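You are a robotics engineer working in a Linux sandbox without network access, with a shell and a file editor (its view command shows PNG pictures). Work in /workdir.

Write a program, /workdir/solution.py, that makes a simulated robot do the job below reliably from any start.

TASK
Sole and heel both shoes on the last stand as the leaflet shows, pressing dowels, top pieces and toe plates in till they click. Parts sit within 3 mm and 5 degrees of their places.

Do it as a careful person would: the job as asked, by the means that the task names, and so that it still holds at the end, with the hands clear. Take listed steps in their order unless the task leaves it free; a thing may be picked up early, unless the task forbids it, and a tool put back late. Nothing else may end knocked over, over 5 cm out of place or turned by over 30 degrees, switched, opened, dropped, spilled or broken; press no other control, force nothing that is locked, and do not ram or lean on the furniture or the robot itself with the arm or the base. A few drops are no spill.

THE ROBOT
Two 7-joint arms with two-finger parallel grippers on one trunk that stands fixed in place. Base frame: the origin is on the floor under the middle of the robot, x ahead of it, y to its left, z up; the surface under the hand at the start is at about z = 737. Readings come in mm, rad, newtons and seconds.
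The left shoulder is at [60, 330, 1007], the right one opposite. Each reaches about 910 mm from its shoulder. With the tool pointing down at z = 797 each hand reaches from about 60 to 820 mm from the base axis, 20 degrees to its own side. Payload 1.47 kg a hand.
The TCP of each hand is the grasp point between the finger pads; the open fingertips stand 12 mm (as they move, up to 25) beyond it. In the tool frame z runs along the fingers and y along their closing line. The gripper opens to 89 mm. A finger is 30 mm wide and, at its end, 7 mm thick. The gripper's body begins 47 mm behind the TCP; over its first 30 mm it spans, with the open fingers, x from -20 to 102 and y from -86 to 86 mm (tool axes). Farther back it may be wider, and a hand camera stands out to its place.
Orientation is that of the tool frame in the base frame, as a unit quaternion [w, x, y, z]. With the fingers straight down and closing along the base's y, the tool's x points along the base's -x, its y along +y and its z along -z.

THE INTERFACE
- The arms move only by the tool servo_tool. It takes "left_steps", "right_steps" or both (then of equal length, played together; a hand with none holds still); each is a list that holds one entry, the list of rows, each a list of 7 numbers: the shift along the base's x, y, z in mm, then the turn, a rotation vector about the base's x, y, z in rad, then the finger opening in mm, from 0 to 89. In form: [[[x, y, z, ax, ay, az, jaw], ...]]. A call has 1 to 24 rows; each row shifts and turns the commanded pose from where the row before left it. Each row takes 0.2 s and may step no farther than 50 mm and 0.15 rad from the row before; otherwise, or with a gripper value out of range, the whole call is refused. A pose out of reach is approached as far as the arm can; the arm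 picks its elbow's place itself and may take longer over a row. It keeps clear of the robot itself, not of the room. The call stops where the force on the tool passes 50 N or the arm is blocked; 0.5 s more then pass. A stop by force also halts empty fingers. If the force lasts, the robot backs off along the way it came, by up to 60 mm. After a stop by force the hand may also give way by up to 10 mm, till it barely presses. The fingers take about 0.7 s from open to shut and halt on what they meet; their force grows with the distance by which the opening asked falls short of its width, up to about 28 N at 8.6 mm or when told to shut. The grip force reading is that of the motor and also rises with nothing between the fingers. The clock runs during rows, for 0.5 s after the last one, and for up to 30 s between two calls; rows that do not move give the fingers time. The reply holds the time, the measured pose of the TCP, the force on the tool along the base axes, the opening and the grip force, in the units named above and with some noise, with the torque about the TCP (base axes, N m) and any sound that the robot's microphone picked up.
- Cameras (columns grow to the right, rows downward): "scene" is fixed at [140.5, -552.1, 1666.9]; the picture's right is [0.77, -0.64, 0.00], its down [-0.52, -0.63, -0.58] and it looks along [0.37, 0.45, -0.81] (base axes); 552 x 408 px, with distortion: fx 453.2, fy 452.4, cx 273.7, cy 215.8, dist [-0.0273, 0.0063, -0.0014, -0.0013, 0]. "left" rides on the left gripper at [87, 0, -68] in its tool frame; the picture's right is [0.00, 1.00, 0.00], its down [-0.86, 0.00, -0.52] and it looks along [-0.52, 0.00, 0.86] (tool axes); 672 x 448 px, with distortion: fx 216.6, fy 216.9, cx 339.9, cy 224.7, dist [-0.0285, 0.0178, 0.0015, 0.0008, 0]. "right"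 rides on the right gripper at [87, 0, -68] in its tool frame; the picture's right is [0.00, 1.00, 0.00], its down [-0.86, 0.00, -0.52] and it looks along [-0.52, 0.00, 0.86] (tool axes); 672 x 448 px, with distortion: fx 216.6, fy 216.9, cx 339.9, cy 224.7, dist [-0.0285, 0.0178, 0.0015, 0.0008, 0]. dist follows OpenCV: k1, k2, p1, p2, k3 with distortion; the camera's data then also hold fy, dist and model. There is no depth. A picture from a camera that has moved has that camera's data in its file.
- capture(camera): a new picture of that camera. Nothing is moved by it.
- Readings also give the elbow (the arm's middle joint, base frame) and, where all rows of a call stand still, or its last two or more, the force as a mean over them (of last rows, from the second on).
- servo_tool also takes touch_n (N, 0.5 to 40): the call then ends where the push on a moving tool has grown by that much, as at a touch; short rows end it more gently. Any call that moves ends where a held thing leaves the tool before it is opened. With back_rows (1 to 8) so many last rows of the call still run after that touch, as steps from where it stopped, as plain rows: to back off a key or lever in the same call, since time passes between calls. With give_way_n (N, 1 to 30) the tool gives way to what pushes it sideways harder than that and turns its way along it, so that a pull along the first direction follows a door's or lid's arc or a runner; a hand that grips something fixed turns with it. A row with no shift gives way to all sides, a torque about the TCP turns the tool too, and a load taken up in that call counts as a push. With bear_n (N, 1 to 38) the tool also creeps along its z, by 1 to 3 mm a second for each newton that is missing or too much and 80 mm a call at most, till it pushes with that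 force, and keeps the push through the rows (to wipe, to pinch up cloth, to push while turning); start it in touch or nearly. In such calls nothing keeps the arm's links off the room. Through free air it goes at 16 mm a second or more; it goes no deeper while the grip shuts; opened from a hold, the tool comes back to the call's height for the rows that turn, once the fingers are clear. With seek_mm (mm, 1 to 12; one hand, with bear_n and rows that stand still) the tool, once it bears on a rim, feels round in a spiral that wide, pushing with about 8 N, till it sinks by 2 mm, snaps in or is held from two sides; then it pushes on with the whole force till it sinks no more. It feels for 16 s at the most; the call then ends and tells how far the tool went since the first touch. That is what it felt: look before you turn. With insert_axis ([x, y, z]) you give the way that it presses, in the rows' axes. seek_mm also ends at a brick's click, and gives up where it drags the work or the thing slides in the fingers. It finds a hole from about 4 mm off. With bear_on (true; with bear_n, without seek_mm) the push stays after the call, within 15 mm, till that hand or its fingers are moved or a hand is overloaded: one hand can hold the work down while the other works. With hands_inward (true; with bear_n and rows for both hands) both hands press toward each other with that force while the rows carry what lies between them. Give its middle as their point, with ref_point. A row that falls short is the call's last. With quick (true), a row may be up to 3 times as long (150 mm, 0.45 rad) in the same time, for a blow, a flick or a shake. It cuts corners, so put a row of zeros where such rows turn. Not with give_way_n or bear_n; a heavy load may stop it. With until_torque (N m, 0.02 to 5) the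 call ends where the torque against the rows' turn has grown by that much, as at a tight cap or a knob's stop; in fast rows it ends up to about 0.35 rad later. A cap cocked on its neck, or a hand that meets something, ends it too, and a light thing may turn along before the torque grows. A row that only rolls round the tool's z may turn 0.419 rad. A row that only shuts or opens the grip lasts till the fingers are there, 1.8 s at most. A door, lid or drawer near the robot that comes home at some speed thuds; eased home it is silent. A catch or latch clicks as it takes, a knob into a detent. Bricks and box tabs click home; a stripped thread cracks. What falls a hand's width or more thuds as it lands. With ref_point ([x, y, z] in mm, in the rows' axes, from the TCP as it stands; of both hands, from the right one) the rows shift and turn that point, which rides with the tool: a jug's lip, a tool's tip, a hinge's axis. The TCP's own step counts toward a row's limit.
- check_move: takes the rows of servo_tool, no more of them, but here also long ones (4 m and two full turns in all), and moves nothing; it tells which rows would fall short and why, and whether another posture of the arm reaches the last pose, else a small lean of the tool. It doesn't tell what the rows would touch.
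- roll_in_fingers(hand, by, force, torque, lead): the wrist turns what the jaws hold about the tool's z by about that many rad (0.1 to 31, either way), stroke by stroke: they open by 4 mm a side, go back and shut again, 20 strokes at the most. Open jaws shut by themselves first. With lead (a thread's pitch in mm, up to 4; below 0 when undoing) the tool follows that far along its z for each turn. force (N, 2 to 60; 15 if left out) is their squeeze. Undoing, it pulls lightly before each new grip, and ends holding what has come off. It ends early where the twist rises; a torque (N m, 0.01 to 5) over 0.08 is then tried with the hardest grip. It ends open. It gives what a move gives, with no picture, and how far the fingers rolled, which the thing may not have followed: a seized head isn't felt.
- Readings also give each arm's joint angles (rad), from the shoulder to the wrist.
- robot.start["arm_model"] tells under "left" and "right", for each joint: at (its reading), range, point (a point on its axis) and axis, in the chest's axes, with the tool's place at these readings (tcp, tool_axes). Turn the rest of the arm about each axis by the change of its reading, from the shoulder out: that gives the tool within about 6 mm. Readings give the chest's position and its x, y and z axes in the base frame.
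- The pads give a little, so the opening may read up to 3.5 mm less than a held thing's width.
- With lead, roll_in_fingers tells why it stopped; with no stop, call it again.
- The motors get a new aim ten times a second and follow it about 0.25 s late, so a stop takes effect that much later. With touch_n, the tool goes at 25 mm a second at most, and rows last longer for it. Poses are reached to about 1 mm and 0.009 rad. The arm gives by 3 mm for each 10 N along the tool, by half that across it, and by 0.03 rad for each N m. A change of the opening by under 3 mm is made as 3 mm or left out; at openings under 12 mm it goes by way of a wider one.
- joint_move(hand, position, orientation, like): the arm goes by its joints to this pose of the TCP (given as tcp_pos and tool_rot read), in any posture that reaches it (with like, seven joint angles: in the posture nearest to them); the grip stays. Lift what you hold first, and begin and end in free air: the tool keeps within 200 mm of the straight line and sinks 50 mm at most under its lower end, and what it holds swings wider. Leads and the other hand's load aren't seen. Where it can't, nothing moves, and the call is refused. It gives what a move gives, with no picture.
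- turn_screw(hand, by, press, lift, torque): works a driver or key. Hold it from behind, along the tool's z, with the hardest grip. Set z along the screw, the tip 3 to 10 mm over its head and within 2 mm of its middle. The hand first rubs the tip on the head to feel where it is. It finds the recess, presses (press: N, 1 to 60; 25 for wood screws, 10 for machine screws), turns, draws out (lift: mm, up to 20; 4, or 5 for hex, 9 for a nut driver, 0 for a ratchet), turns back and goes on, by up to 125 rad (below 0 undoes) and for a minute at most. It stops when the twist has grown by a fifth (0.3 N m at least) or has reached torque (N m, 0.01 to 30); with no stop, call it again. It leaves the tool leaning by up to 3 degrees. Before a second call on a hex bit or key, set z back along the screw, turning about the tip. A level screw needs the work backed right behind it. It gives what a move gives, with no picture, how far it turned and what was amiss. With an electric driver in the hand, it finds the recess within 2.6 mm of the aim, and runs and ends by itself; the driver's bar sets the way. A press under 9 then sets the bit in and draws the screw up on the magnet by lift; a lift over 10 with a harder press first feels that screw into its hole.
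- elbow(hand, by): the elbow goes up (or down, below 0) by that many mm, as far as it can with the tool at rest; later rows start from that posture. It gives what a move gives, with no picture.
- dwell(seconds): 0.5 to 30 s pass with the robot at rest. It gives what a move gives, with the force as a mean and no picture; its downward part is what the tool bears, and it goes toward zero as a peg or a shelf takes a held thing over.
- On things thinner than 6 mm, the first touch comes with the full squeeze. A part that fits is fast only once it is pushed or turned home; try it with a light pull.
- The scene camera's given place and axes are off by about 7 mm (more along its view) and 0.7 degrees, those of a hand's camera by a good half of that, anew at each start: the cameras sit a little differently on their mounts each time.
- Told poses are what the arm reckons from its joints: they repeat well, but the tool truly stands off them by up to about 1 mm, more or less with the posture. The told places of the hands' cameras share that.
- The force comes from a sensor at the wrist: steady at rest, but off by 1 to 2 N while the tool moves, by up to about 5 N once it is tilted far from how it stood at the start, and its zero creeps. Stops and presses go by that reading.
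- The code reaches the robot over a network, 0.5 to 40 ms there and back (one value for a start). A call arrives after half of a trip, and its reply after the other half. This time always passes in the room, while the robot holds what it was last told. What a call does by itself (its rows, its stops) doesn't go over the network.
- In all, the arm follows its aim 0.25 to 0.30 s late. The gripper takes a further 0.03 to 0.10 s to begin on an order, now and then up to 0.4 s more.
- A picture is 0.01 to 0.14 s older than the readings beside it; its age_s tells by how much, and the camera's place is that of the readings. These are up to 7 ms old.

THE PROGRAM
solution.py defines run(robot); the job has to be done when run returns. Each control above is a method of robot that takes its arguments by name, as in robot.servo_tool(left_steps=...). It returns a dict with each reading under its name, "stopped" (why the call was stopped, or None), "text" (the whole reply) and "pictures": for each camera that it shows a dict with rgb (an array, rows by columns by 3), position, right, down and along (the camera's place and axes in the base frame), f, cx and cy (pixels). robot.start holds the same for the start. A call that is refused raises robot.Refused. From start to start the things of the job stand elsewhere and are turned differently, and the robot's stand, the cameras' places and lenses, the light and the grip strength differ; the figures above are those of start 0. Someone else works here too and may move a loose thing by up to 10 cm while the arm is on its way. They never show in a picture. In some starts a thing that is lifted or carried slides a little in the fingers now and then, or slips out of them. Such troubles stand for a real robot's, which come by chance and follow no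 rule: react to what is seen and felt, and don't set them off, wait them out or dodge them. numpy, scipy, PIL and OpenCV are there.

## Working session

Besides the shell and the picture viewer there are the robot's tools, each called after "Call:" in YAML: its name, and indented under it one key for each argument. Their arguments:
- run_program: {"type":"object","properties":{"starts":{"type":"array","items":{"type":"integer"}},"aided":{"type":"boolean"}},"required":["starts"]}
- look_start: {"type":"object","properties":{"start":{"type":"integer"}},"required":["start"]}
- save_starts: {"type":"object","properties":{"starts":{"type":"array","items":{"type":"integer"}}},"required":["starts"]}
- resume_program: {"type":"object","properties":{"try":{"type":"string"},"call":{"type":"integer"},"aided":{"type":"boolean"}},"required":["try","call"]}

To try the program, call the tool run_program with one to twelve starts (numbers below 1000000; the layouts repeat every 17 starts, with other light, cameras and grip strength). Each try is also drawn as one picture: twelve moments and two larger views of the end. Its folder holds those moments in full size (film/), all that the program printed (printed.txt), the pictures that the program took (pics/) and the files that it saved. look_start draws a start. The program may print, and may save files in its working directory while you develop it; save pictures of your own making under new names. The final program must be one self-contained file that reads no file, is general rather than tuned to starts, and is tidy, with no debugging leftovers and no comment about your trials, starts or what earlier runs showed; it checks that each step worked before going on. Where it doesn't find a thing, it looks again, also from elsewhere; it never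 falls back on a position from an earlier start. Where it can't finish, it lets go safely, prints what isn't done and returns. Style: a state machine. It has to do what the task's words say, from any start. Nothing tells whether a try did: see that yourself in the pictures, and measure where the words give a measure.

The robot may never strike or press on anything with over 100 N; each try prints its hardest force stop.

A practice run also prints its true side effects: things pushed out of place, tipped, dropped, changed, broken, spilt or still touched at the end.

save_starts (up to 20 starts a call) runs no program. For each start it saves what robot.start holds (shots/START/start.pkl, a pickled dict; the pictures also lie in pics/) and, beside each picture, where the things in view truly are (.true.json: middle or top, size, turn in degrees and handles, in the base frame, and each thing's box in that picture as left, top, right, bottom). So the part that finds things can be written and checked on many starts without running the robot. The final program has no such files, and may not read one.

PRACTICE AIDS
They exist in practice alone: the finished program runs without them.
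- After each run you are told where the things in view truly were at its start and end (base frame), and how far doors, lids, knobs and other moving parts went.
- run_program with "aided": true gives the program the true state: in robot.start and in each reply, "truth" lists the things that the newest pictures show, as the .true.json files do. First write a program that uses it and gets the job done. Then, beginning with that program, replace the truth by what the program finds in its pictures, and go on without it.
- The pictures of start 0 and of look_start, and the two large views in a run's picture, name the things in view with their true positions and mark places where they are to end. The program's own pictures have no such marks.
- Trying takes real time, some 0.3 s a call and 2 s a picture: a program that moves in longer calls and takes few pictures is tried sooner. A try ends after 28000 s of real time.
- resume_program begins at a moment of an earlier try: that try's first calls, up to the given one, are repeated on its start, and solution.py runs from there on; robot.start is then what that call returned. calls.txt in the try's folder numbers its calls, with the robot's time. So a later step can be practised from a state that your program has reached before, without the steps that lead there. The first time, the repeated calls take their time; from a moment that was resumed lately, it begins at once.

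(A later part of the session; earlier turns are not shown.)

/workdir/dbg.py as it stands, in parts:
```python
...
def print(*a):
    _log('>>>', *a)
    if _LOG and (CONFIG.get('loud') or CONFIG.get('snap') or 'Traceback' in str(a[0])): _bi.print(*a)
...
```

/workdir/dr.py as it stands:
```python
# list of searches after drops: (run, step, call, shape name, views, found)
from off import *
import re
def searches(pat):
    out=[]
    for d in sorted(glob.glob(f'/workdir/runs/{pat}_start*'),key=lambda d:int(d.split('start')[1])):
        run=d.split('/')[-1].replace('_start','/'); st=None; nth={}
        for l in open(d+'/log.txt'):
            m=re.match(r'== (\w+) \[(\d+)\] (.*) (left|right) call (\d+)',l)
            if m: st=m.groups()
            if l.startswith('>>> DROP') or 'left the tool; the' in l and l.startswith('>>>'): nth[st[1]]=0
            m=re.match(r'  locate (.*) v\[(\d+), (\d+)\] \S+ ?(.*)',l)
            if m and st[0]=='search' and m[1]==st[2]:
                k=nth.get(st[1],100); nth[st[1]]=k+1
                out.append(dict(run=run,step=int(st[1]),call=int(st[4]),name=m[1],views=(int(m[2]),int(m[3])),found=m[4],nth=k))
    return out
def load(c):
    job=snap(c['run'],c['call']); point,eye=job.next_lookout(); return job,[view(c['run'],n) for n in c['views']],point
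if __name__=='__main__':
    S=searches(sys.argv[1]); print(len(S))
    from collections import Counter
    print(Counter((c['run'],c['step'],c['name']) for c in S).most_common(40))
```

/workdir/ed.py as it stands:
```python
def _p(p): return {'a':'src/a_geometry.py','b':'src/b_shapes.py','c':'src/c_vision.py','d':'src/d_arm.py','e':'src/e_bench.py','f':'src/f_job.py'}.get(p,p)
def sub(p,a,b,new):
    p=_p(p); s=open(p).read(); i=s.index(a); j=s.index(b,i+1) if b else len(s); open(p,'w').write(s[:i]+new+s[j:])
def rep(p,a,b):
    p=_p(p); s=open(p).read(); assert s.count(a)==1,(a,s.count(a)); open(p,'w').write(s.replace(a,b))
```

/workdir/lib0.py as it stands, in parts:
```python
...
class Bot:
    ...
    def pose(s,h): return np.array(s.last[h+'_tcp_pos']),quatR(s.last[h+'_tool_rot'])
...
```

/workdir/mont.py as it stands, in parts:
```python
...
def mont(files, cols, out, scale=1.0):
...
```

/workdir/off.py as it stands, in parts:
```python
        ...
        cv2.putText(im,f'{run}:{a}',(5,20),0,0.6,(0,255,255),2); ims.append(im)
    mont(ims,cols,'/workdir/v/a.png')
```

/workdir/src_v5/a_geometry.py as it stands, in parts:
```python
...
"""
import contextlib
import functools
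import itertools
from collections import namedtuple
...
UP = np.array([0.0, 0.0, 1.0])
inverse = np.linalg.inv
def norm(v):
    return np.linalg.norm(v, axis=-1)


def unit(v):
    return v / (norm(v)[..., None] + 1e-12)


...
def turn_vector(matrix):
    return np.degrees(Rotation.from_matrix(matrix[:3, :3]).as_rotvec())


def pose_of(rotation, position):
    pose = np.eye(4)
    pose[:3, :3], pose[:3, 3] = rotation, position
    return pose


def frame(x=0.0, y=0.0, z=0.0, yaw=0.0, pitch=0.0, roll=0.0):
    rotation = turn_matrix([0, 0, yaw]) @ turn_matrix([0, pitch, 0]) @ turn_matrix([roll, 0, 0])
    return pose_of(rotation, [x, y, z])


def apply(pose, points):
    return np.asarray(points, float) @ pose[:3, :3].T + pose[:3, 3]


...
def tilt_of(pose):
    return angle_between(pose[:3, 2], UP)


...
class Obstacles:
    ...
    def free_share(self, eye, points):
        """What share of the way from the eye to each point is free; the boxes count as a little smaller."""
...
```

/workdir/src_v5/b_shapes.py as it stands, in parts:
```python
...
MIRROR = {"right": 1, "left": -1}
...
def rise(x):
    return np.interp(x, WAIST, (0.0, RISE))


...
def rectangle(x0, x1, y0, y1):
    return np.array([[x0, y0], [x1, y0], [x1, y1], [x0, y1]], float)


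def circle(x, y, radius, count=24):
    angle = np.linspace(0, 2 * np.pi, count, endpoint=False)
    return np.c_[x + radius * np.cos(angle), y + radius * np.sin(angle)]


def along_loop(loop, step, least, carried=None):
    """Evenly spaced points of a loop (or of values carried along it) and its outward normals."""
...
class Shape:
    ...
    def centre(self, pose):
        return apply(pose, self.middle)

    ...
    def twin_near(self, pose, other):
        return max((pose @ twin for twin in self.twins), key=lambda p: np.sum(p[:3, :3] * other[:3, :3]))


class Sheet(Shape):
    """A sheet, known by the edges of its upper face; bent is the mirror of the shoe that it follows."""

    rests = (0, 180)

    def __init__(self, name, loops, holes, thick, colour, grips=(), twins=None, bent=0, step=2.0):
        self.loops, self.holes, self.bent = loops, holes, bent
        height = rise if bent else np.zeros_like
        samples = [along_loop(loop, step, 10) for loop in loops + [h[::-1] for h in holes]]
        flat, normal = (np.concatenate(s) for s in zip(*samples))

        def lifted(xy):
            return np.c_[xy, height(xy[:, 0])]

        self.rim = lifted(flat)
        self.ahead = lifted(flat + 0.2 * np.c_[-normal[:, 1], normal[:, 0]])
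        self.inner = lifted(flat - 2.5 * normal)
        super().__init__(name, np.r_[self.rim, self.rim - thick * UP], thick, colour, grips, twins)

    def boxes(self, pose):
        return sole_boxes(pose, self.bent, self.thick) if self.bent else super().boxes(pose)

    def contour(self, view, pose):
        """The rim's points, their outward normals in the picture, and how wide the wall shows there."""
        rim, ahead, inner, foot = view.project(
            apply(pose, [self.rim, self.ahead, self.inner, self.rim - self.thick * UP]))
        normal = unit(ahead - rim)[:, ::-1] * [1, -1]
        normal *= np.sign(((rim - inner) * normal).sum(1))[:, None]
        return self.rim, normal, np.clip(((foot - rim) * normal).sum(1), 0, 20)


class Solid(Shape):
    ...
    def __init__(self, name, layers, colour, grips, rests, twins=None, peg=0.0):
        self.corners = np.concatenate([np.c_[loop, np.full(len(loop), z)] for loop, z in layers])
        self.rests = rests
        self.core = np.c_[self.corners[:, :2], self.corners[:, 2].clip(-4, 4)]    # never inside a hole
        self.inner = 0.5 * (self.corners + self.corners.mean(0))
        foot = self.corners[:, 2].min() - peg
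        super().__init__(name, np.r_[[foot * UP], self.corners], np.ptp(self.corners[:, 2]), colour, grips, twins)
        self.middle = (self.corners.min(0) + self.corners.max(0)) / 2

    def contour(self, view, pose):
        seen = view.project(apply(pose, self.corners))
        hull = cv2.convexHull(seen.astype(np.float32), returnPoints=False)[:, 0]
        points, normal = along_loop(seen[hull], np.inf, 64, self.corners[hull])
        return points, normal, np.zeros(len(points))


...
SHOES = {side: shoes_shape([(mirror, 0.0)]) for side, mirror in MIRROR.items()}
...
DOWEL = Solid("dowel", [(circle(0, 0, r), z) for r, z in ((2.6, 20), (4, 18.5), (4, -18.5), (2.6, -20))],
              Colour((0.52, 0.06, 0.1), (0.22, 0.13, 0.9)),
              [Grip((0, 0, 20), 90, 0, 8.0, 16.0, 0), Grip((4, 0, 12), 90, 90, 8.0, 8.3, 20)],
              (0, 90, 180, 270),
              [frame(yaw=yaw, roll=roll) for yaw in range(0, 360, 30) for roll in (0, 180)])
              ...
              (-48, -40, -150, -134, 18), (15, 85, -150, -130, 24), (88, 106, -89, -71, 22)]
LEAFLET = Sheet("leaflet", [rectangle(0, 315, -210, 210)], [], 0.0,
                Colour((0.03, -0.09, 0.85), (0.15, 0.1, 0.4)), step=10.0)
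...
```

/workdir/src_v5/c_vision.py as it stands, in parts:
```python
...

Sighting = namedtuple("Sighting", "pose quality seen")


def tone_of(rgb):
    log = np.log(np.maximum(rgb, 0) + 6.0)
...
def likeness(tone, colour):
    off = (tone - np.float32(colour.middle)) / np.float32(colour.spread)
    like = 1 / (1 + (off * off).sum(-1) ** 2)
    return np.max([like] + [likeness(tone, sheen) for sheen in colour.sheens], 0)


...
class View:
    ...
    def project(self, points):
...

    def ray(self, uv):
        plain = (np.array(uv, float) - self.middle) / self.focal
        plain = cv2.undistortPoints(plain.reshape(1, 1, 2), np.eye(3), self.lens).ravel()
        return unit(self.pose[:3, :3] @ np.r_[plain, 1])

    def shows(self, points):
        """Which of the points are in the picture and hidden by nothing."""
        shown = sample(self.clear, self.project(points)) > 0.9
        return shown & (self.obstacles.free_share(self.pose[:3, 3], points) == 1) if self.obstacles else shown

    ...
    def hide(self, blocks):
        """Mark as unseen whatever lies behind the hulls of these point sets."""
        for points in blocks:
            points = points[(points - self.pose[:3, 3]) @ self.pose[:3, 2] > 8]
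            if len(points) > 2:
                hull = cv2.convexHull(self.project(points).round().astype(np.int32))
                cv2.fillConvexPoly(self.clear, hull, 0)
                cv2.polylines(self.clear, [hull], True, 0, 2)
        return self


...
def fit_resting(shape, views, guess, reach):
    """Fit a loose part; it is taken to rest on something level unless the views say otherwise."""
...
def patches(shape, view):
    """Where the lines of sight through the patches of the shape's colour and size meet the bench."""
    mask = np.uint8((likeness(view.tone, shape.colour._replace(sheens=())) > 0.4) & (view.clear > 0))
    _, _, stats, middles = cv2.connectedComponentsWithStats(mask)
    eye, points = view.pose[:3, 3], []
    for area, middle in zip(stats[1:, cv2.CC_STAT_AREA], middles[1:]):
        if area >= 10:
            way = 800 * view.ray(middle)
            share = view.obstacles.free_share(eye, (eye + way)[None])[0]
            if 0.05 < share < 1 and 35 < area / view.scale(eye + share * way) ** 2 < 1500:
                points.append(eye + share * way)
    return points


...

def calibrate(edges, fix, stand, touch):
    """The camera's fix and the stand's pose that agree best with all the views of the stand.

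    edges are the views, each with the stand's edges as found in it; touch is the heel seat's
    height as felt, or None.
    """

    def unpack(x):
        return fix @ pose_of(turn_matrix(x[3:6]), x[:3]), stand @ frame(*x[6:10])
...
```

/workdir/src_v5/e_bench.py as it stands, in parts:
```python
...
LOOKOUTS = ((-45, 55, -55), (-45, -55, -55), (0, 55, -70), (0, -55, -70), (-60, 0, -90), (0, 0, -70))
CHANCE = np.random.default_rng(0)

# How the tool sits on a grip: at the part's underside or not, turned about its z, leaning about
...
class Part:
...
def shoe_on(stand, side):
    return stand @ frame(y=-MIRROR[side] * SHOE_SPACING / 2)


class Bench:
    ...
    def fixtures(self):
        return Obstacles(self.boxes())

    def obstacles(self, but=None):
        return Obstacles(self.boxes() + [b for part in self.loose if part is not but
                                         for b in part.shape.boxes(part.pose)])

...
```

```bash
cd /workdir && cat > h1.py <<'EOF'
from dr import *
def rays(view, uv):
    plain = (np.array(uv, float) - view.middle) / view.focal
    plain = cv2.undistortPoints(plain.reshape(-1, 1, 2), np.eye(3), view.lens)[:, 0]
    return unit(np.c_[plain, np.ones(len(plain))] @ view.pose[:3, :3].T)

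def hide_rims(view, parts, obstacles):
    for part in parts:
        if not isinstance(part.shape, Sheet): 
            view.hide([apply(part.pose, part.shape.cloud)]); continue
        for loop in part.shape.loops + [h for h in part.shape.holes if np.ptp(h[:,0]) < 10]:
            xy = along_loop(loop, 4, 10)[0]
            top = np.c_[xy, rise(xy[:, 0]) * abs(part.shape.bent)]
            wall = apply(part.pose, [top, top - part.shape.thick * UP])
            shown = obstacles.free_share(view.pose[:3, 3], wall[0] + UP) == 1
            view.hide(np.r_[wall, np.roll(wall, 1, 1)].transpose(1, 0, 2)[shown])

def edge_fields(view, colour):
    like = likeness(view.tone, colour)
    y, x = np.mgrid[-5:6, -5:6]
    steps = []
    for angle in np.arange(8) * np.pi / 8:
        across, along = x * np.cos(angle) + y * np.sin(angle), y * np.cos(angle) - x * np.sin(angle)
        kernel = across * np.exp(-across ** 2 / 1.6 - along ** 2 / 14)
        steps.append(norm(cv2.filter2D(view.rgb, -1, 2 * kernel / abs(kernel).sum())))
    fields = []
    for k in range(16):
        step = np.maximum(steps[k % 8] - steps[(k + 4) % 8] - 2, 0)
        shift = np.round(2 * np.array([np.sin(k * np.pi / 8), np.cos(k * np.pi / 8)])).astype(int)
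        fields.append(np.sqrt(np.roll(like, shift, (0, 1))) * step / (step + 8) * view.clear)
    return np.array(fields)

def contour3(shape):
    if shape is DOWEL:
        xy, n = along_loop(rectangle(-4, 4, -20, 20), np.inf, 24)
        return np.c_[0 * xy[:, 0], xy], np.c_[0 * xy[:, 0], n]
    xy, n = along_loop(shape.loops[0], np.inf, 24)
    return np.c_[xy, rise(xy[:, 0]) * abs(shape.bent) - shape.thick / 2] - shape.middle, np.c_[n, 0 * n[:, 0]]

def hunt(shape, views, obstacles, near, radius, N=15000):
    rim, normal = contour3(shape)
    fields = [edge_fields(view, shape.colour) for view in views]
    T, M = [], []
    for view, field in zip(views, fields):
        weight = field.max(0).ravel().astype(float) ** 4
        row, column = np.unravel_index(CHANCE.choice(weight.size, 1500, p=weight / weight.sum()), field.shape[1:])
        eye, way = view.pose[:3, 3], rays(view, np.c_[column, row])
        far = 800 * obstacles.free_share(eye, eye + 800 * way)
        ok = np.flatnonzero(norm((eye + far[:, None] * way - near)[:, :2]) < radius)
        if not len(ok): continue
        i = CHANCE.choice(ok, N)
        angle = field[:, row, column].argmax(0) * np.pi / 8
        out = unit(rays(view, np.c_[column + np.cos(angle), row + np.sin(angle)]) - way)[i]
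        points = eye + (far[i] - CHANCE.normal(6, 10, N))[:, None] * way[i]
        tilt = Rotation.from_rotvec(CHANCE.normal(0, 1, (N, 3)) * [1, 1, 0] * CHANCE.choice([0, 0.2, 0.6], (N, 1)))
        turns = (tilt * Rotation.from_euler("yz", np.c_[CHANCE.choice([90] if shape is DOWEL else shape.rests, N), CHANCE.uniform(0, 360, N)], True)).as_matrix()
        j = np.argmax((out[:, None] @ turns)[:, 0] @ normal.T + CHANCE.uniform(0, 0.05, (N, len(rim))), 1)
        T.append(turns); M.append(points - (turns @ rim[j, :, None])[..., 0])
    if not T: return []
    T, M = np.concatenate(T), np.concatenate(M)
    def spread(size):
        return [np.array([cv2.GaussianBlur(cv2.dilate(f, np.ones((size, size), np.uint8)), (0, 0), size / 3) for f in field]) + 0.15 * (1 - view.clear) for field, view in zip(fields, views)]
    def score(T, M, fs):
        pts = rim @ T.transpose(0, 2, 1) + M[:, None]; nn = normal @ T.transpose(0, 2, 1); tang = np.cross(np.cross(normal[0], normal[8]), normal) @ T.transpose(0, 2, 1)
        s = 0
        for view, f in zip(views, fs):
            at, ahead, inner = view.project(np.array([pts, pts + tang, pts - 3 * nn]))
            n = (ahead - at)[..., ::-1] * [1, -1]; n *= np.sign(((at - inner) * n).sum(-1))[..., None]
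            k = np.round(np.arctan2(n[..., 1], n[..., 0]) * 8 / np.pi).astype(int) % 16
            u, v = np.clip(at.round().astype(int), 0, [671, 447]).transpose(2, 0, 1)
            val = f[k, v, u] * ((at > 0) & (at < [671, 447])).all(-1)
            facing = abs(np.einsum('ij,ij->i', unit(np.cross(nn[:, 0], nn[:, 8])), unit(M - view.pose[:3, 3])))
            s = s + val.mean(1) * np.minimum(1, facing + 0.4)
        return s / len(views)
    fs = spread(5)
    s = score(T, M, fs); keep = np.argsort(-s)[:300]; T, M = T[keep], M[keep]
    for size, rounds, count in ((5, (4, 3, 2), 100), (3, (2, 1.5, 1, 1, 0.7, 0.5), 100)):
        fs = fs if size == 5 else spread(size)
        for sigma in rounds:
            n = len(T); K = 6000 // n
            noise = CHANCE.normal(0, sigma, (n, K, 6)) * CHANCE.uniform(0, 1, (n, K, 1)); noise[:, 0] = 0; noise = noise.reshape(-1, 6)
            T2 = Rotation.from_rotvec(noise[:, :3] * [2.5, 2.5, 1] / shape.radius).as_matrix() @ np.repeat(T, K, 0); M2 = np.repeat(M, K, 0)
            M2 = M2 + noise[:, 3:] + 2 * noise[:, 5:] * unit(views[0].pose[:3, 3] + views[1].pose[:3, 3] - 2 * M2)
            s = score(T2, M2, fs); b = s.reshape(n, K).argmax(1) + K * np.arange(n); T, M, s = T2[b], M2[b], s[b]
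        keep = np.argsort(-s)[:count]; T, M, s = T[keep], M[keep], s[keep]
    out = []
    for t, m, sc in zip(T, M, s):
        if all(norm(m - shape.centre(p)) > 10 for p, _ in out): out.append((pose_of(t, m) @ frame(*-shape.middle), sc))
    return out[:4]

def known(job):
    b = job.bench
    return b.loose + b.fitted + [Part(SHOES[s], shoe_on(job.arm.stand, s)) for s in MIRROR] + [Part(MAT, m @ frame(z=8)) for m in b.mats.values()] + ([Part(LEAFLET, b.leaflet)] if b.leaflet is not None else [])
MAT = Sheet("mat", [rectangle(-155, 155, -155, 155)], [], 8.0, None)
def trial(c):
    job, views, point = load(c); ob = job.bench.obstacles()
    for v in views: hide_rims(v, known(job), ob)
    t = time.time(); r = hunt(job.step.shape, views, ob, point, 200)
    return job, views, r, time.time() - t
def crop(v, shape, poses, P, half=70, sc=2, label=''):
    c=v.project(P).round().astype(int).clip(0,[671,447]); o=c-half
    full=cv2.copyMakeBorder(np.ascontiguousarray((v.rgb*(0.5+0.5*v.clear[...,None]))[:,:,::-1].astype(np.uint8)),300,300,300,300,0)
    im=cv2.resize(full[o[1]+300:o[1]+300+2*half,o[0]+300:o[0]+300+2*half],None,fx=sc,fy=sc,interpolation=cv2.INTER_CUBIC)
    for p,col in zip(poses,[(0,255,0),(255,0,255),(255,255,0)]): 
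        for q in v.project(apply(p,shape.contour(v,p)[0]))[::2]: cv2.circle(im,tuple(((q+.5-o)*sc-.5).round().astype(int)),1,col,-1)
    cv2.putText(im,label,(3,14),0,0.45,(0,255,255),1); return im
if __name__=='__main__':
    S=searches('036'); ims=[]
    for c in S:
        if c['nth']<1 or (c['run'],c['views'][0]) in (('036/3',47),('036/3',113),('036/2',148),('036/9',37),('036/2',147)):
            job,views,r,t=trial(c); shape=job.step.shape
            print(c['run'],c['step'],c['name'][:5],c['views'],f'{t:.1f}s',[(shape.centre(p).round().tolist(),round(float(s),2)) for p,s in r[:2]],'| old',c['found'][:24])
            if r: ims.append(crop(views[0],shape,[r[0][0]],shape.centre(r[0][0]),50,2,f"{c['run']}:{c['views'][0]} {c['name'][:4]} {r[0][1]:.2f}"))
    mont(ims,8,'/workdir/v/a.png')
EOF
time python3 h1.py
```

```text
>>> 036/1 0 shank (17, 18) 1.3s [([310.0, -10.0, 747.0], 0.29), ([294.0, -0.0, 721.0], 0.29)] | old [ 366.83 -212.28  755.61
>>> 036/1 1 shank (42, 43) 1.1s [([309.0, -14.0, 711.0], 0.36), ([308.0, -13.0, 699.0], 0.35)] | old [406.09  27.12 874.27] y
>>> 036/1 2 cork  (58, 59) 1.2s [([460.0, 451.0, 762.0], 0.81)] | old [298.71 440.8  764.86] y
>>> 036/1 3 cork  (66, 67) 1.2s [([411.0, -259.0, 763.0], 0.86)] | old [ 248.98 -261.59  765.2 
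>>> 036/1 4 dowel (74, 75) 1.1s [([414.0, -237.0, 757.0], 0.84)] | old [ 413.96 -236.94  757.18
>>> 036/1 5 dowel (81, 82) 1.4s [([342.0, 19.0, 862.0], 0.7), ([342.0, 19.0, 851.0], 0.66)] | old 
>>> 036/2 0 shank (17, 18) 1.2s [([375.0, -128.0, 735.0], 0.28), ([371.0, -118.0, 721.0], 0.27)] | old [ 459.42 -396.31  755.39
>>> 036/2 2 cork  (43, 44) 1.3s [([569.0, 111.0, 752.0], 0.68), ([569.0, 111.0, 762.0], 0.65)] | old 
>>> 036/2 3 cork  (55, 56) 1.2s [([561.0, -102.0, 880.0], 0.9)] | old 
>>> 036/2 4 dowel (123, 124) 1.0s [([528.0, -297.0, 776.0], 0.49), ([486.0, -294.0, 778.0], 0.47)] | old [ 537.3  -500.5   783.31
>>> 036/2 5 dowel (130, 131) 1.3s [([460.0, -324.0, 757.0], 0.82)] | old [ 459.77 -324.25  755.99
>>> 036/2 6 dowel (137, 138) 1.0s [([499.0, 257.0, 771.0], 0.86), ([500.0, 261.0, 761.0], 0.82)] | old [499.   257.04 771.1 ] y
>>> 036/2 7 dowel (148, 149) 1.2s [([441.0, 8.0, 874.0], 0.79), ([441.0, 8.0, 863.0], 0.77)] | old 
>>> 036/3 0 shank (17, 18) 1.2s [([463.0, -353.0, 760.0], 0.26), ([464.0, -345.0, 773.0], 0.26)] | old [ 497.54 -340.06  775.51
>>> 036/3 1 shank (25, 26) 1.1s [([236.0, 354.0, 752.0], 0.18), ([413.0, 354.0, 765.0], 0.16)] | old [434.97 363.28 759.99] y
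>>> 036/3 2 cork  (37, 38) 1.3s [([553.0, 111.0, 888.0], 0.79), ([552.0, 113.0, 878.0], 0.62)] | old [392.97  91.52 885.8 ] y
>>> 036/3 3 cork  (45, 46) 1.1s [([564.0, -151.0, 789.0], 0.77), ([556.0, -158.0, 772.0], 0.66)] | old 
>>> 036/3 3 cork  (47, 48) 1.3s [([565.0, -151.0, 790.0], 0.7), ([560.0, -165.0, 762.0], 0.59)] | old 
>>> 036/3 4 dowel (111, 112) 1.1s [([433.0, -161.0, 769.0], 0.73), ([435.0, -158.0, 779.0], 0.72)] | old 
>>> 036/3 4 dowel (113, 114) 1.3s [([425.0, -163.0, 776.0], 0.74)] | old 
>>> 036/4 0 shank (21, 22) 1.1s [([270.0, -240.0, 698.0], 0.33), ([270.0, -261.0, 695.0], 0.31)] | old [ 416.24 -418.34  741.41
>>> 036/4 1 shank (33, 34) 1.3s [([420.0, -55.0, 825.0], 0.25), ([519.0, -32.0, 859.0], 0.24)] | old [488.84 -86.91 859.44] y
>>> 036/4 2 cork  (41, 42) 1.3s [([563.0, 53.0, 869.0], 0.78), ([561.0, 54.0, 859.0], 0.66)] | old [400.87  54.58 867.6 ] y
>>> 036/4 3 cork  (49, 50) 1.2s [([486.0, -387.0, 748.0], 0.86)] | old [ 326.04 -359.32  751.31
>>> 036/4 4 dowel (57, 58) 1.3s [([423.0, -254.0, 741.0], 0.78)] | old [ 422.59 -253.38  745.71
>>> 036/4 4 dowel (61, 62) 1.3s [([492.0, -259.0, 742.0], 0.87)] | old [ 491.27 -259.24  742.61
>>> 036/4 5 dowel (68, 69) 1.2s [([591.0, -188.0, 755.0], 0.56), ([603.0, -195.0, 742.0], 0.56)] | old [ 422.36 -258.44  741.63
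>>> 036/4 6 dowel (90, 91) 1.4s [([436.0, -3.0, 745.0], 0.87)] | old [435.7   -2.34 745.2 ] y
>>> 036/9 0 shank (17, 18) 1.4s [([542.0, -472.0, 725.0], 0.3), ([538.0, -463.0, 738.0], 0.3)] | old [ 456.49 -363.17  763.12
>>> 036/9 1 shank (25, 26) 1.2s [([463.0, 148.0, 731.0], 0.32), ([458.0, 149.0, 717.0], 0.31)] | old [556.3  -13.54 874.14] y
>>> 036/9 2 cork  (35, 36) 1.3s [([561.0, 235.0, 764.0], 0.46), ([569.0, 233.0, 770.0], 0.43)] | old 
>>> 036/9 2 cork  (37, 38) 1.4s [([561.0, 234.0, 764.0], 0.43), ([570.0, 232.0, 767.0], 0.42)] | old 
>>> 036/9 3 cork  (103, 104) 1.2s [([532.0, -308.0, 762.0], 0.83)] | old [ 372.43 -280.34  765.08
>>> 036/9 4 dowel (111, 112) 1.3s [([498.0, -349.0, 756.0], 0.8)] | old [ 497.66 -348.83  756.37
>>> 036/9 5 dowel (118, 119) 1.2s [([706.0, 430.0, 756.0], 0.85)] | old [705.8  430.35 755.42] y
>>> 036/9 6 dowel (125, 126) 1.1s [([594.0, 196.0, 767.0], 0.6), ([603.0, 190.0, 770.0], 0.57)] | old 
>>> 036/12 0 shank (17, 18) 1.3s [([461.0, -262.0, 760.0], 0.31), ([459.0, -268.0, 749.0], 0.29)] | old 
>>> 036/12 2 cork  (83, 84) 1.1s [([534.0, 254.0, 759.0], 0.84)] | old [374.41 275.13 761.22] y
>>> 036/12 3 cork  (91, 92) 1.3s [([536.0, -244.0, 735.0], 0.44), ([537.0, -244.0, 751.0], 0.41)] | old 
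>>> 036/12 4 dowel (103, 104) 1.1s [([308.0, -251.0, 740.0], 0.83)] | old 
>>> 036/12 5 dowel (112, 113) 1.2s [([506.0, -305.0, 759.0], 0.54), ([518.0, -311.0, 754.0], 0.52)] | old [ 308.31 -250.86  740.68
>>> 036/15 0 shank (17, 18) 1.3s [([358.0, 13.0, 726.0], 0.28), ([349.0, 7.0, 731.0], 0.28)] | old [ 423.67 -200.68  757.41
>>> 036/15 1 shank (25, 26) 1.1s [([658.0, -205.0, 740.0], 0.32), ([635.0, -188.0, 761.0], 0.31)] | old [ 410.39 -213.71  757.63
>>> 036/15 1 shank (29, 30) 1.3s [([608.0, -172.0, 782.0], 0.25), ([618.0, -183.0, 775.0], 0.22)] | old [ 409.46 -214.02  757.4 
>>> 036/15 2 cork  (37, 38) 1.3s [([524.0, 440.0, 763.0], 0.78)] | old [362.93 434.28 762.47] y
>>> 036/15 3 cork  (45, 46) 1.1s [([470.0, -253.0, 765.0], 0.86)] | old [ 307.65 -246.21  766.94
>>> 036/15 4 dowel (53, 54) 1.3s [([523.0, -288.0, 775.0], 0.5), ([528.0, -302.0, 758.0], 0.45)] | old [ 493.9  -319.66  775.25
>>> 036/15 5 dowel (72, 73) 1.1s [([405.0, -98.0, 767.0], 0.56), ([402.0, -100.0, 751.0], 0.51)] | old 
>>> 036/15 6 dowel (89, 90) 1.3s [([594.0, 439.0, 762.0], 0.85)] | old [594.35 439.43 761.88] y
>>> 036/16 0 shank (17, 18) 1.1s [([219.0, -258.0, 730.0], 0.31), ([223.0, -269.0, 735.0], 0.3)] | old 
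>>> 036/16 0 shank (25, 26) 1.1s [([207.0, -278.0, 715.0], 0.32), ([213.0, -284.0, 722.0], 0.31)] | old 
>>> 036/16 3 cork  (256, 257) 1.3s [([513.0, -45.0, 883.0], 0.8), ([512.0, -42.0, 872.0], 0.63)] | old [352.1  -26.45 883.64] y
real	1m12.951s
user	1m11.484s
sys	0m8.992s
```

View /workdir/v/a.png

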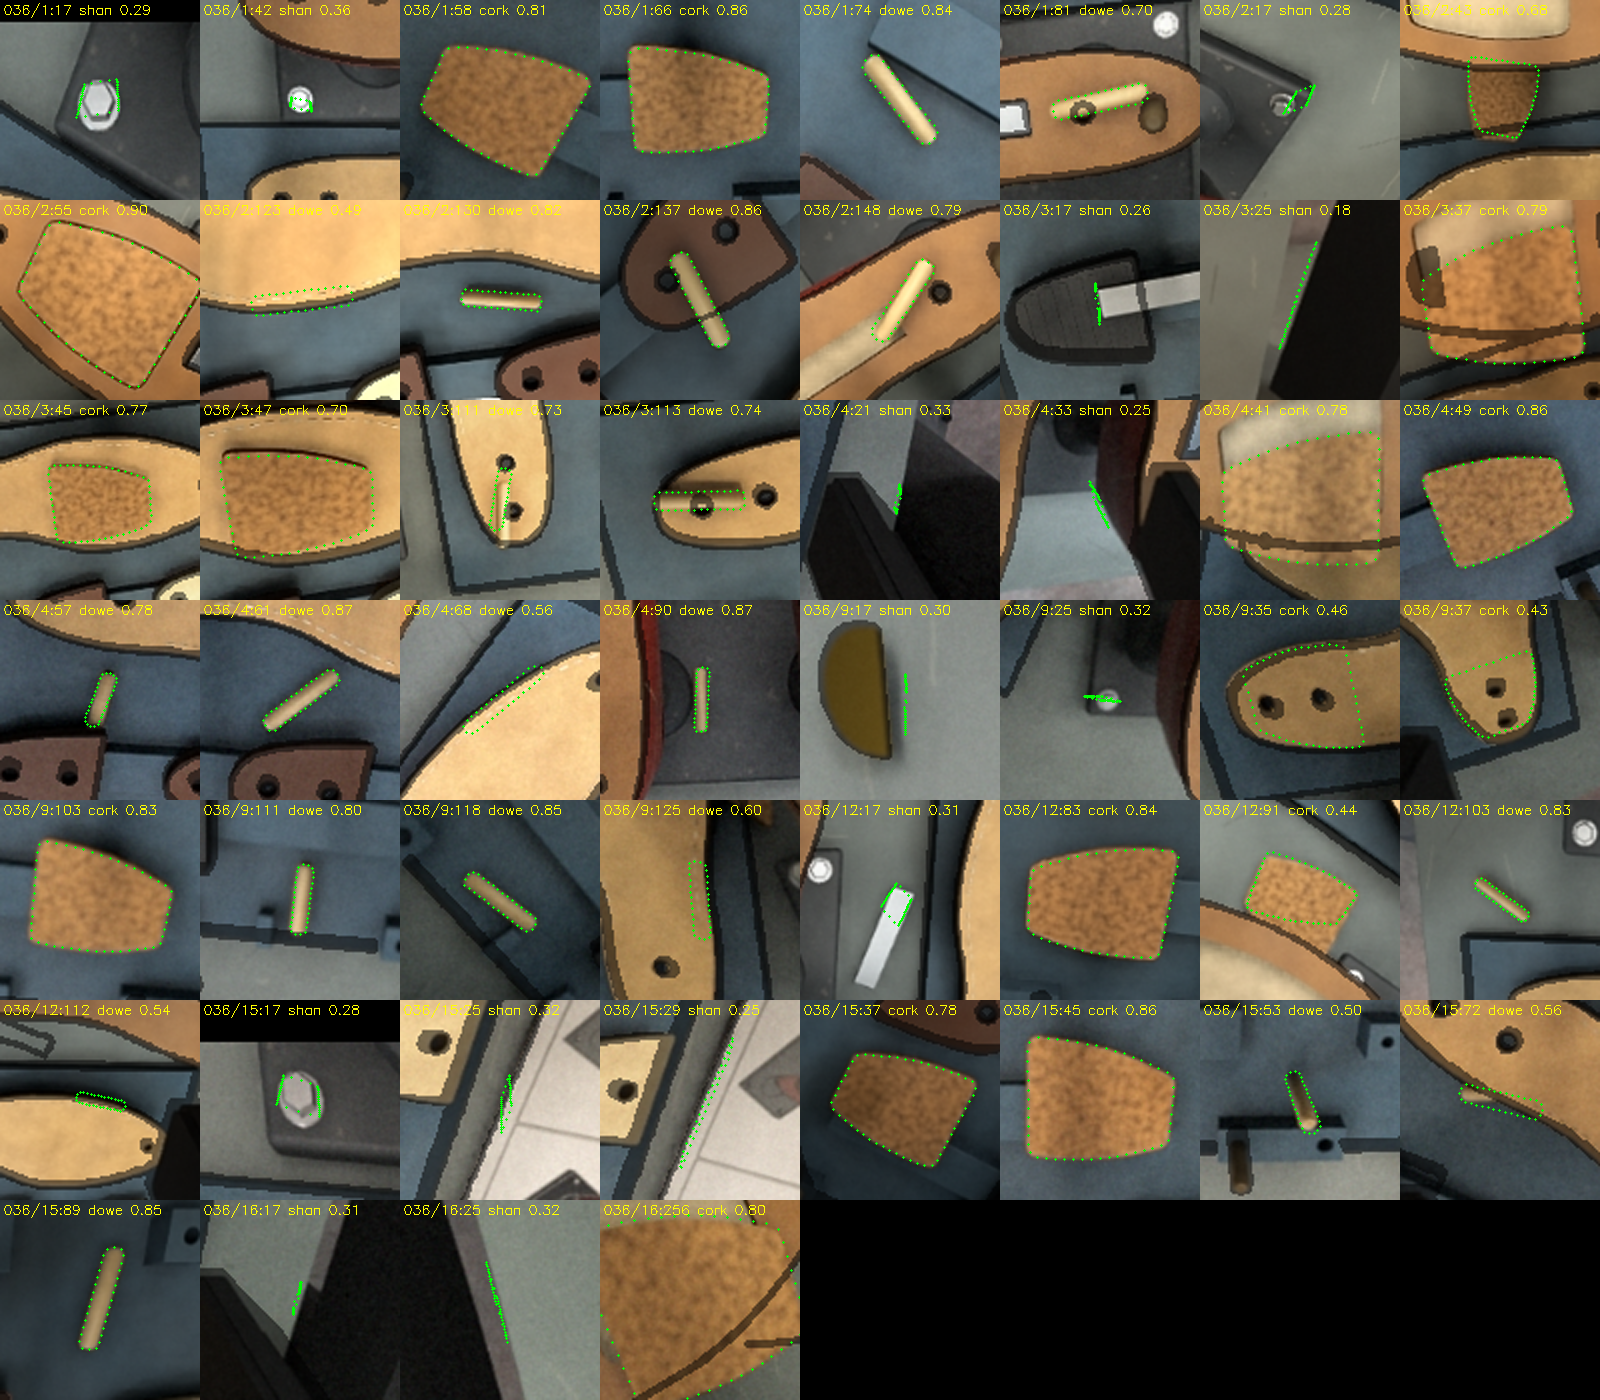

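```bash
cd /workdir && python3 - <<'EOF'
from ed import *
sub('c','''    def ray(self, uv):''','''    def shows(''','''    def rays(self, uv):
        plain = (uv - self.middle) / self.focal
        plain = cv2.undistortPoints(plain.reshape(-1, 1, 2), np.eye(3), self.lens).reshape(plain.shape)
        return unit(plain @ self.pose[:3, :2].T + self.pose[:3, 2])

''')
rep('c','view.ray(middle)','view.rays(middle)')
rep('c','''                cv2.polylines(self.clear, [hull], True, 0, 2)
        return self
''','''                cv2.polylines(self.clear, [hull], True, 0, 2)
''')
rep('c','''def calibrate(edges''','''class Traces:
    """The edges in a view that have a shape's colour on one side and that no known thing explains."""

    def __init__(self, shape, view, known, obstacles):
        self.view = view = copy.deepcopy(view)
        eye, size = view.pose[:3, 3], view.clear.shape
        for part in known:
            walls = apply(part.pose, part.shape.walls)
            view.hide(walls[obstacles.free_share(eye, walls[:, 0] + UP) == 1])
        self.clear = cv2.erode(view.clear, None, borderValue=0)
        ways = 800 * view.rays(np.mgrid[1.5:size[1]:4, 1.5:size[0]:4].T)
        shares = [obstacles.free_share(eye, eye + row) for row in ways]
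        self.depth = 800 * cv2.resize(np.array(shares), size[::-1], interpolation=cv2.INTER_NEAREST)
        y, x = np.mgrid[-5:6, -5:6]
        like, steps, insides = np.sqrt(likeness(view.tone, shape.colour)), [], []
        for cos, sin in COMPASS:
            across, along = x * cos + y * sin, y * cos - x * sin
            kernel = across * np.exp(-across ** 2 / 1.6 - along ** 2 / 14)
            steps.append(norm(cv2.filter2D(view.rgb, -1, 2 * kernel / abs(kernel).sum())))
            insides.append(np.roll(like, (round(2 * sin), round(2 * cos)), (0, 1)))
        steps = np.maximum(steps - np.roll(steps, 4, 0) - 2, 0)
        self.edges = insides * steps / (steps + 8) * self.clear
        self.fields = {width: np.array([cv2.GaussianBlur(cv2.dilate(edges, np.ones((width, width))), (0, 0), width / 3)
                                        for edges in self.edges]) for width in (3, 5)}

    def draw(self, count):
        """Some of the edges, by chance: points near where their lines of sight end, and outward ways."""
        weights = self.edges.max(0).ravel().astype(float) ** 4 + 1e-12
        row, column = np.unravel_index(CHANCE.choice(weights.size, count, p=weights / weights.sum()), self.clear.shape)
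        ways = self.view.rays(np.c_[column, row])
        outward = self.view.rays(np.c_[column, row] + COMPASS[self.edges[:, row, column].argmax(0)]) - ways
        far = self.depth[row, column] - CHANCE.normal(6, 10, count)
        return self.view.pose[:3, 3] + far[:, None] * ways, unit(outward)

    def support(self, points, normal, width=3):
        """How well the edges bear out contours, given by their points and their normals in the picture."""
        column, row = self.view.project(points).round().clip(0, np.subtract(self.clear.shape[::-1], 1)).astype(int).T
        way = np.round(np.arctan2(*normal.T[::-1]) * 8 / np.pi).astype(int)
        shown = self.clear[row, column] * (norm(points - self.view.pose[:3, 3]).T < self.depth[row, column] + 14)
        return (self.fields[width][way, row, column] * shown).mean(0) / (0.75 * shown.mean(0) + 0.25)


def traced_guesses(shape, traces, near, radius):
    """The likeliest poses of a part in any attitude: chance guesses, bettered by chance steps."""

    def scores(turns, middles, width):
        points, inner = (loop @ turns.swapaxes(1, 2) + middles[:, None] for loop in (rim, rim - normals))
        total = 0
        for trace in traces:
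            at = trace.view.project(points)
            normal = (np.roll(at, 1, 1) - np.roll(at, -1, 1))[..., ::-1] * [1, -1]
            normal *= np.sign(((at - trace.view.project(inner)) * normal).sum(2, keepdims=True))
            facing = abs(((turns @ shape.section[:3, 2]) * unit(middles - trace.view.pose[:3, 3])).sum(1))
            total = total + trace.support(points, normal, width) * np.minimum(facing + 0.4, 1)
        return total

    rim, normals = shape.skeleton()
    points, outward = (np.concatenate(drawn) for drawn in zip(*(trace.draw(40000) for trace in traces)))
    chosen = CHANCE.permutation(np.argsort(norm((points - near)[:, :2]).clip(radius) + CHANCE.random(len(points)))[:20000])
    count = len(chosen)
    rests = Rotation.from_euler("yz", np.c_[CHANCE.choice((0, 180), count), CHANCE.uniform(0, 360, count)], True)
    leans = Rotation.from_rotvec(CHANCE.normal(0, (1, 1, 0), (count, 3)) * CHANCE.choice((0, 0.2, 0.6), (count, 1)))
    turns = (leans * rests).as_matrix() @ shape.section[:3, :3].T
    fitting = (outward[chosen, None] @ turns)[:, 0] @ normals.T + CHANCE.uniform(0, 0.05, (count, len(rim)))
    middles = points[chosen] - (turns @ rim[fitting.argmax(1), :, None])[..., 0]
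    score = scores(turns, middles, 5)
    for kept, stride, width in [(300, 4, 5), (200, 3, 5), (100, 2, 5), (60, 2, 3), (60, 1.5, 3), (60, 1, 3), (60, 0.6, 3)]:
        best = np.argsort(-score)[:kept].repeat(4200 // kept)
        steps = CHANCE.normal(0, stride, (4200, 7)) * np.tile(np.linspace(0, 1, 4200 // kept), kept)[:, None]
        turns = Rotation.from_rotvec(steps[:, :3] * [2.5, 2.5, 1] / shape.radius).as_matrix() @ turns[best]
        middles = middles[best] + steps[:, 3:6] + 2 * steps[:, 6:] * unit(middles[best] - traces[0].view.pose[:3, 3])
        score = scores(turns, middles, width)
        best = score.reshape(kept, -1).argmax(1) + np.arange(0, 4200, 4200 // kept)
        turns, middles, score = turns[best], middles[best], score[best]
    guesses = []
    for i in np.argsort(-score):
        guess = pose_of(turns[i], middles[i]) @ frame(*-shape.middle)
        if all(norm(shape.twin_near(guess, other) - other).max() > 1 and
               (norm(middles[i] - shape.centre(other)) > 10 or norm(turn_vector(shape.twin_near(guess, other) @ inverse(other))) > 40)
               for other in guesses):
            guesses.append(guess)
    return guesses[:5]


def calibrate(edges''')
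rep('c','''Sighting = namedtuple("Sighting", "pose quality seen")
''','''Sighting = namedtuple("Sighting", "pose quality seen")
COMPASS = circle(0, 0, 1, 16)
CHANCE = np.random.default_rng(0)
''')
rep('e','''CHANCE = np.random.default_rng(0)
''','')
rep('a','import contextlib\n','import contextlib\nimport copy\n')
rep('b','''    rests = (0, 180)
''','''    rests = (0, 180)
    section = frame()
''')
rep('b','''        self.inner = lifted(flat - 2.5 * normal)
''','''        self.inner = lifted(flat - 2.5 * normal)
        edge = self.rim[:len(samples[0][0])]
        self.walls = np.stack([np.roll(edge, k, 0) - z * UP for k in (0, 1) for z in (0, thick)], 1)
''')
rep('b','''    def contour(self, view, pose):
        """The rim's''','''    def skeleton(self):
        flat, normal = along_loop(self.loops[0], np.inf, 24)
        heights = abs(self.bent) * rise(flat[:, 0]) - self.thick / 2
        return np.c_[flat, heights] - self.middle, np.c_[normal, 0 * heights]

    def contour(self, view, pose):
        """The rim's''')
rep('b','''        self.rests = rests
''','''        self.rests, self.walls = rests, self.corners[None]
''')
rep('b','''    def contour(self, view, pose):
        seen =''','''    section = frame(pitch=90)

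    def skeleton(self):
        flat = along_loop(rectangle(self.low[2], self.high[2], self.low[1], self.high[1]), np.inf, 24)
        return flat @ self.section[:3, :2].T

    def contour(self, view, pose):
        seen =''')
rep('b','''LEAFLET = Sheet(''','''MAT = Sheet("mat", [rectangle(-155, 155, -155, 155)], [], 8.0, None, step=10.0)
LEAFLET = Sheet(''')
EOF
cat > h2.py <<'EOF'
from dr import *
def known(job):
    b = job.bench
    return b.loose + b.fitted + [Part(SHOES[s], shoe_on(b.stand, s)) for s in MIRROR] + [Part(MAT, m @ frame(z=8)) for m in b.mats.values()] + ([Part(LEAFLET, b.leaflet)] if b.leaflet is not None else [])
def crop(v, shape, poses, P, half=70, sc=2, label=''):
    c=v.project(P).round().astype(int).clip(0,[671,447]); o=c-half
    full=cv2.copyMakeBorder(np.ascontiguousarray(v.rgb[:,:,::-1].astype(np.uint8)),300,300,300,300,0)
    im=cv2.resize(full[o[1]+300:o[1]+300+2*half,o[0]+300:o[0]+300+2*half],None,fx=sc,fy=sc,interpolation=cv2.INTER_CUBIC)
    for p,col in zip(poses,[(0,255,0),(255,0,255),(255,255,0)]): 
        for q in v.project(apply(p,shape.contour(v,p)[0]))[::2]: cv2.circle(im,tuple(((q+.5-o)*sc-.5).round().astype(int)),1,col,-1)
    cv2.putText(im,label,(2,12),0,0.4,(0,255,255),1); return im
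def trial(c):
    job, views, point = load(c); ob = job.bench.obstacles(); shape=job.step.shape; ST['quiet']=1
    t = time.time(); tr=[Traces(shape,v,known(job),ob) for v in views]; t1=time.time()-t
    out=[]
    for v in views: v.obstacles=ob if shape is DOWEL else job.bench.fixtures()
    for g in traced_guesses(shape,tr,point,200):
        s=fit_resting(shape,views,g,3)
        sup=np.mean([t_.support(apply(s.pose,shape.contour(t_.view,s.pose)[0]),shape.contour(t_.view,s.pose)[1]) for t_ in tr])
        out.append((sup,s))
    return job,views,sorted(out,key=lambda o:-o[0]-o[1].quality),t1,time.time()-t
if __name__=='__main__':
    S=searches('036'); ims=[]
    for c in S:
        if c['nth']<1 and (c['name']=='shank' or not c['found']) or (c['run'],c['views'][0]) in (('036/3',113),('036/9',37),('036/15',53),('036/2',123),('036/4',68),('036/12',112),('036/3',37),('036/1',58)):
            job,views,r,t1,t=trial(c); shape=job.step.shape
            print(c['run'],c['step'],c['name'][:5],c['views'],f'{t1:.1f}/{t:.1f}s',*[f'{shape.centre(s.pose).round()} t{tilt_of(s.pose):.0f} e{e:.2f} q{s.quality:.2f};' for e,s in r[:2]])
            ims.append(crop(views[0],shape,[r[0][1].pose],shape.centre(r[0][1].pose),50,1.6,f"{c['run'][4:]}:{c['views'][0]} {c['name'][:2]} e{r[0][0]:.2f} q{r[0][1].quality:.2f}"))
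    mont(ims,8,'/workdir/v/a.png')
EOF
time python3 h2.py
```

```text
>>> 036/1 0 shank (17, 18) 0.9/1.4s [ 367. -212.  754.] t0 e0.90 q0.95; [ 367. -212.  753.] t141 e0.86 q0.94;
>>> 036/1 1 shank (42, 43) 0.8/1.4s [324. -16. 743.] t120 e0.61 q0.67; [338. -17. 749.] t163 e0.53 q0.74;
>>> 036/1 2 cork  (58, 59) 0.8/1.3s [460. 451. 763.] t0 e0.78 q0.98; [461. 454. 764.] t180 e0.70 q0.73;
>>> 036/1 5 dowel (81, 82) 0.9/1.4s [344.  18. 866.] t71 e0.62 q0.76; [342.  19. 871.] t90 e0.64 q0.72;
>>> 036/2 0 shank (17, 18) 0.8/1.4s [ 459. -397.  750.] t131 e0.73 q0.95; [ 459. -396.  756.] t180 e0.82 q0.80;
>>> 036/2 2 cork  (43, 44) 0.9/1.6s [568. 110. 753.] t180 e0.69 q0.96; [568. 110. 752.] t180 e0.69 q0.96;
>>> 036/2 3 cork  (55, 56) 0.9/1.5s [ 562. -102.  879.] t2 e0.89 q0.93; [ 562. -104.  879.] t178 e0.82 q0.74;
>>> 036/2 4 dowel (123, 124) 0.8/1.4s [ 398. -279.  760.] t135 e0.35 q0.48; [ 396. -271.  762.] t59 e0.32 q0.44;
>>> 036/2 7 dowel (148, 149) 0.9/1.5s [442.   8. 873.] t90 e0.75 q0.84; [440.   6. 866.] t67 e0.73 q0.72;
>>> 036/3 0 shank (17, 18) 0.9/1.5s [ 498. -340.  776.] t173 e0.88 q0.98; [ 497. -340.  774.] t7 e0.87 q0.98;
>>> 036/3 1 shank (25, 26) 0.8/1.4s [435. 363. 758.] t0 e0.85 q0.98; [435. 363. 761.] t180 e0.84 q0.96;
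>>> 036/3 2 cork  (37, 38) 0.9/1.6s [554. 111. 887.] t10 e0.78 q0.96; [554. 115. 889.] t170 e0.71 q0.74;
>>> 036/3 3 cork  (45, 46) 0.9/1.5s [ 564. -152.  787.] t0 e0.75 q0.88; [ 564. -152.  786.] t0 e0.75 q0.87;
>>> 036/3 4 dowel (111, 112) 0.9/1.6s [ 433. -160.  780.] t118 e0.68 q0.66; [ 427. -169.  777.] t88 e0.63 q0.71;
>>> 036/3 4 dowel (113, 114) 1.0/1.6s [ 424. -162.  775.] t90 e0.66 q0.73; [ 426. -169.  761.] t121 e0.61 q0.66;
>>> 036/4 0 shank (21, 22) 0.8/1.4s [ 416. -418.  742.] t180 e0.90 q0.93; [ 416. -418.  740.] t0 e0.90 q0.91;
>>> 036/4 1 shank (33, 34) 0.9/1.5s [547.  36. 872.] t172 e0.85 q0.93; [547.  36. 870.] t0 e0.83 q0.93;
>>> 036/4 5 dowel (68, 69) 0.9/1.5s [ 420. -188.  767.] t88 e0.46 q0.54; [ 423. -194.  750.] t124 e0.45 q0.46;
>>> 036/9 0 shank (17, 18) 0.8/1.5s [ 456. -363.  761.] t0 e0.83 q0.98; [ 457. -363.  763.] t180 e0.83 q0.98;
>>> 036/9 1 shank (25, 26) 0.9/1.6s [599. 222. 774.] t27 e0.76 q0.92; [598. 221. 776.] t151 e0.76 q0.90;
>>> 036/9 2 cork  (35, 36) 1.0/1.7s [562. 229. 756.] t35 e0.39 q0.62; [564. 232. 757.] t152 e0.16 q0.70;
>>> 036/9 2 cork  (37, 38) 0.9/1.5s [571. 227. 751.] t138 e0.13 q0.70; [725. 180. 762.] t55 e0.23 q0.56;
>>> 036/9 6 dowel (125, 126) 0.9/1.6s [539. 243. 765.] t54 e0.40 q0.52; [559. 236. 763.] t79 e0.36 q0.50;
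>>> 036/12 0 shank (17, 18) 0.9/1.6s [ 436. -255.  740.] t0 e0.89 q0.96; [ 436. -255.  742.] t180 e0.89 q0.96;
>>> 036/12 3 cork  (91, 92) 0.9/1.7s [ 536. -238.  740.] t0 e0.36 q0.94; [ 536. -238.  741.] t0 e0.36 q0.94;
>>> 036/12 4 dowel (103, 104) 0.9/1.5s [ 308. -252.  733.] t67 e0.79 q0.90; [ 308. -251.  739.] t90 e0.81 q0.86;
>>> 036/12 5 dowel (112, 113) 0.9/1.5s [ 352. -326.  762.] t63 e0.46 q0.43; [ 339. -327.  755.] t70 e0.46 q0.43;
>>> 036/15 0 shank (17, 18) 0.8/1.4s [ 424. -201.  756.] t0 e0.80 q0.85; [ 424. -201.  757.] t180 e0.83 q0.82;
>>> 036/15 1 shank (25, 26) 0.8/1.4s [ 410. -214.  758.] t180 e0.93 q0.98; [ 410. -214.  756.] t0 e0.93 q0.98;
>>> 036/15 1 shank (29, 30) 0.8/1.3s [ 410. -214.  757.] t180 e0.92 q0.98; [ 409. -214.  756.] t0 e0.92 q0.98;
>>> 036/15 4 dowel (53, 54) 0.8/1.4s [ 545. -169.  753.] t148 e0.44 q0.82; [ 685. -182.  787.] t90 e0.42 q0.70;
>>> 036/15 5 dowel (72, 73) 0.8/1.5s [ 394. -101.  743.] t166 e0.53 q0.79; [404. -98. 752.] t128 e0.43 q0.65;
>>> 036/16 0 shank (17, 18) 0.8/1.5s [ 385. -393.  752.] t180 e0.75 q0.78; [ 385. -393.  751.] t0 e0.74 q0.78;
>>> 036/16 0 shank (25, 26) 0.8/1.5s [ 385. -393.  754.] t180 e0.74 q0.75; [ 385. -393.  754.] t180 e0.74 q0.75;
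real	0m52.417s
user	0m54.294s
sys	0m1.760s
```

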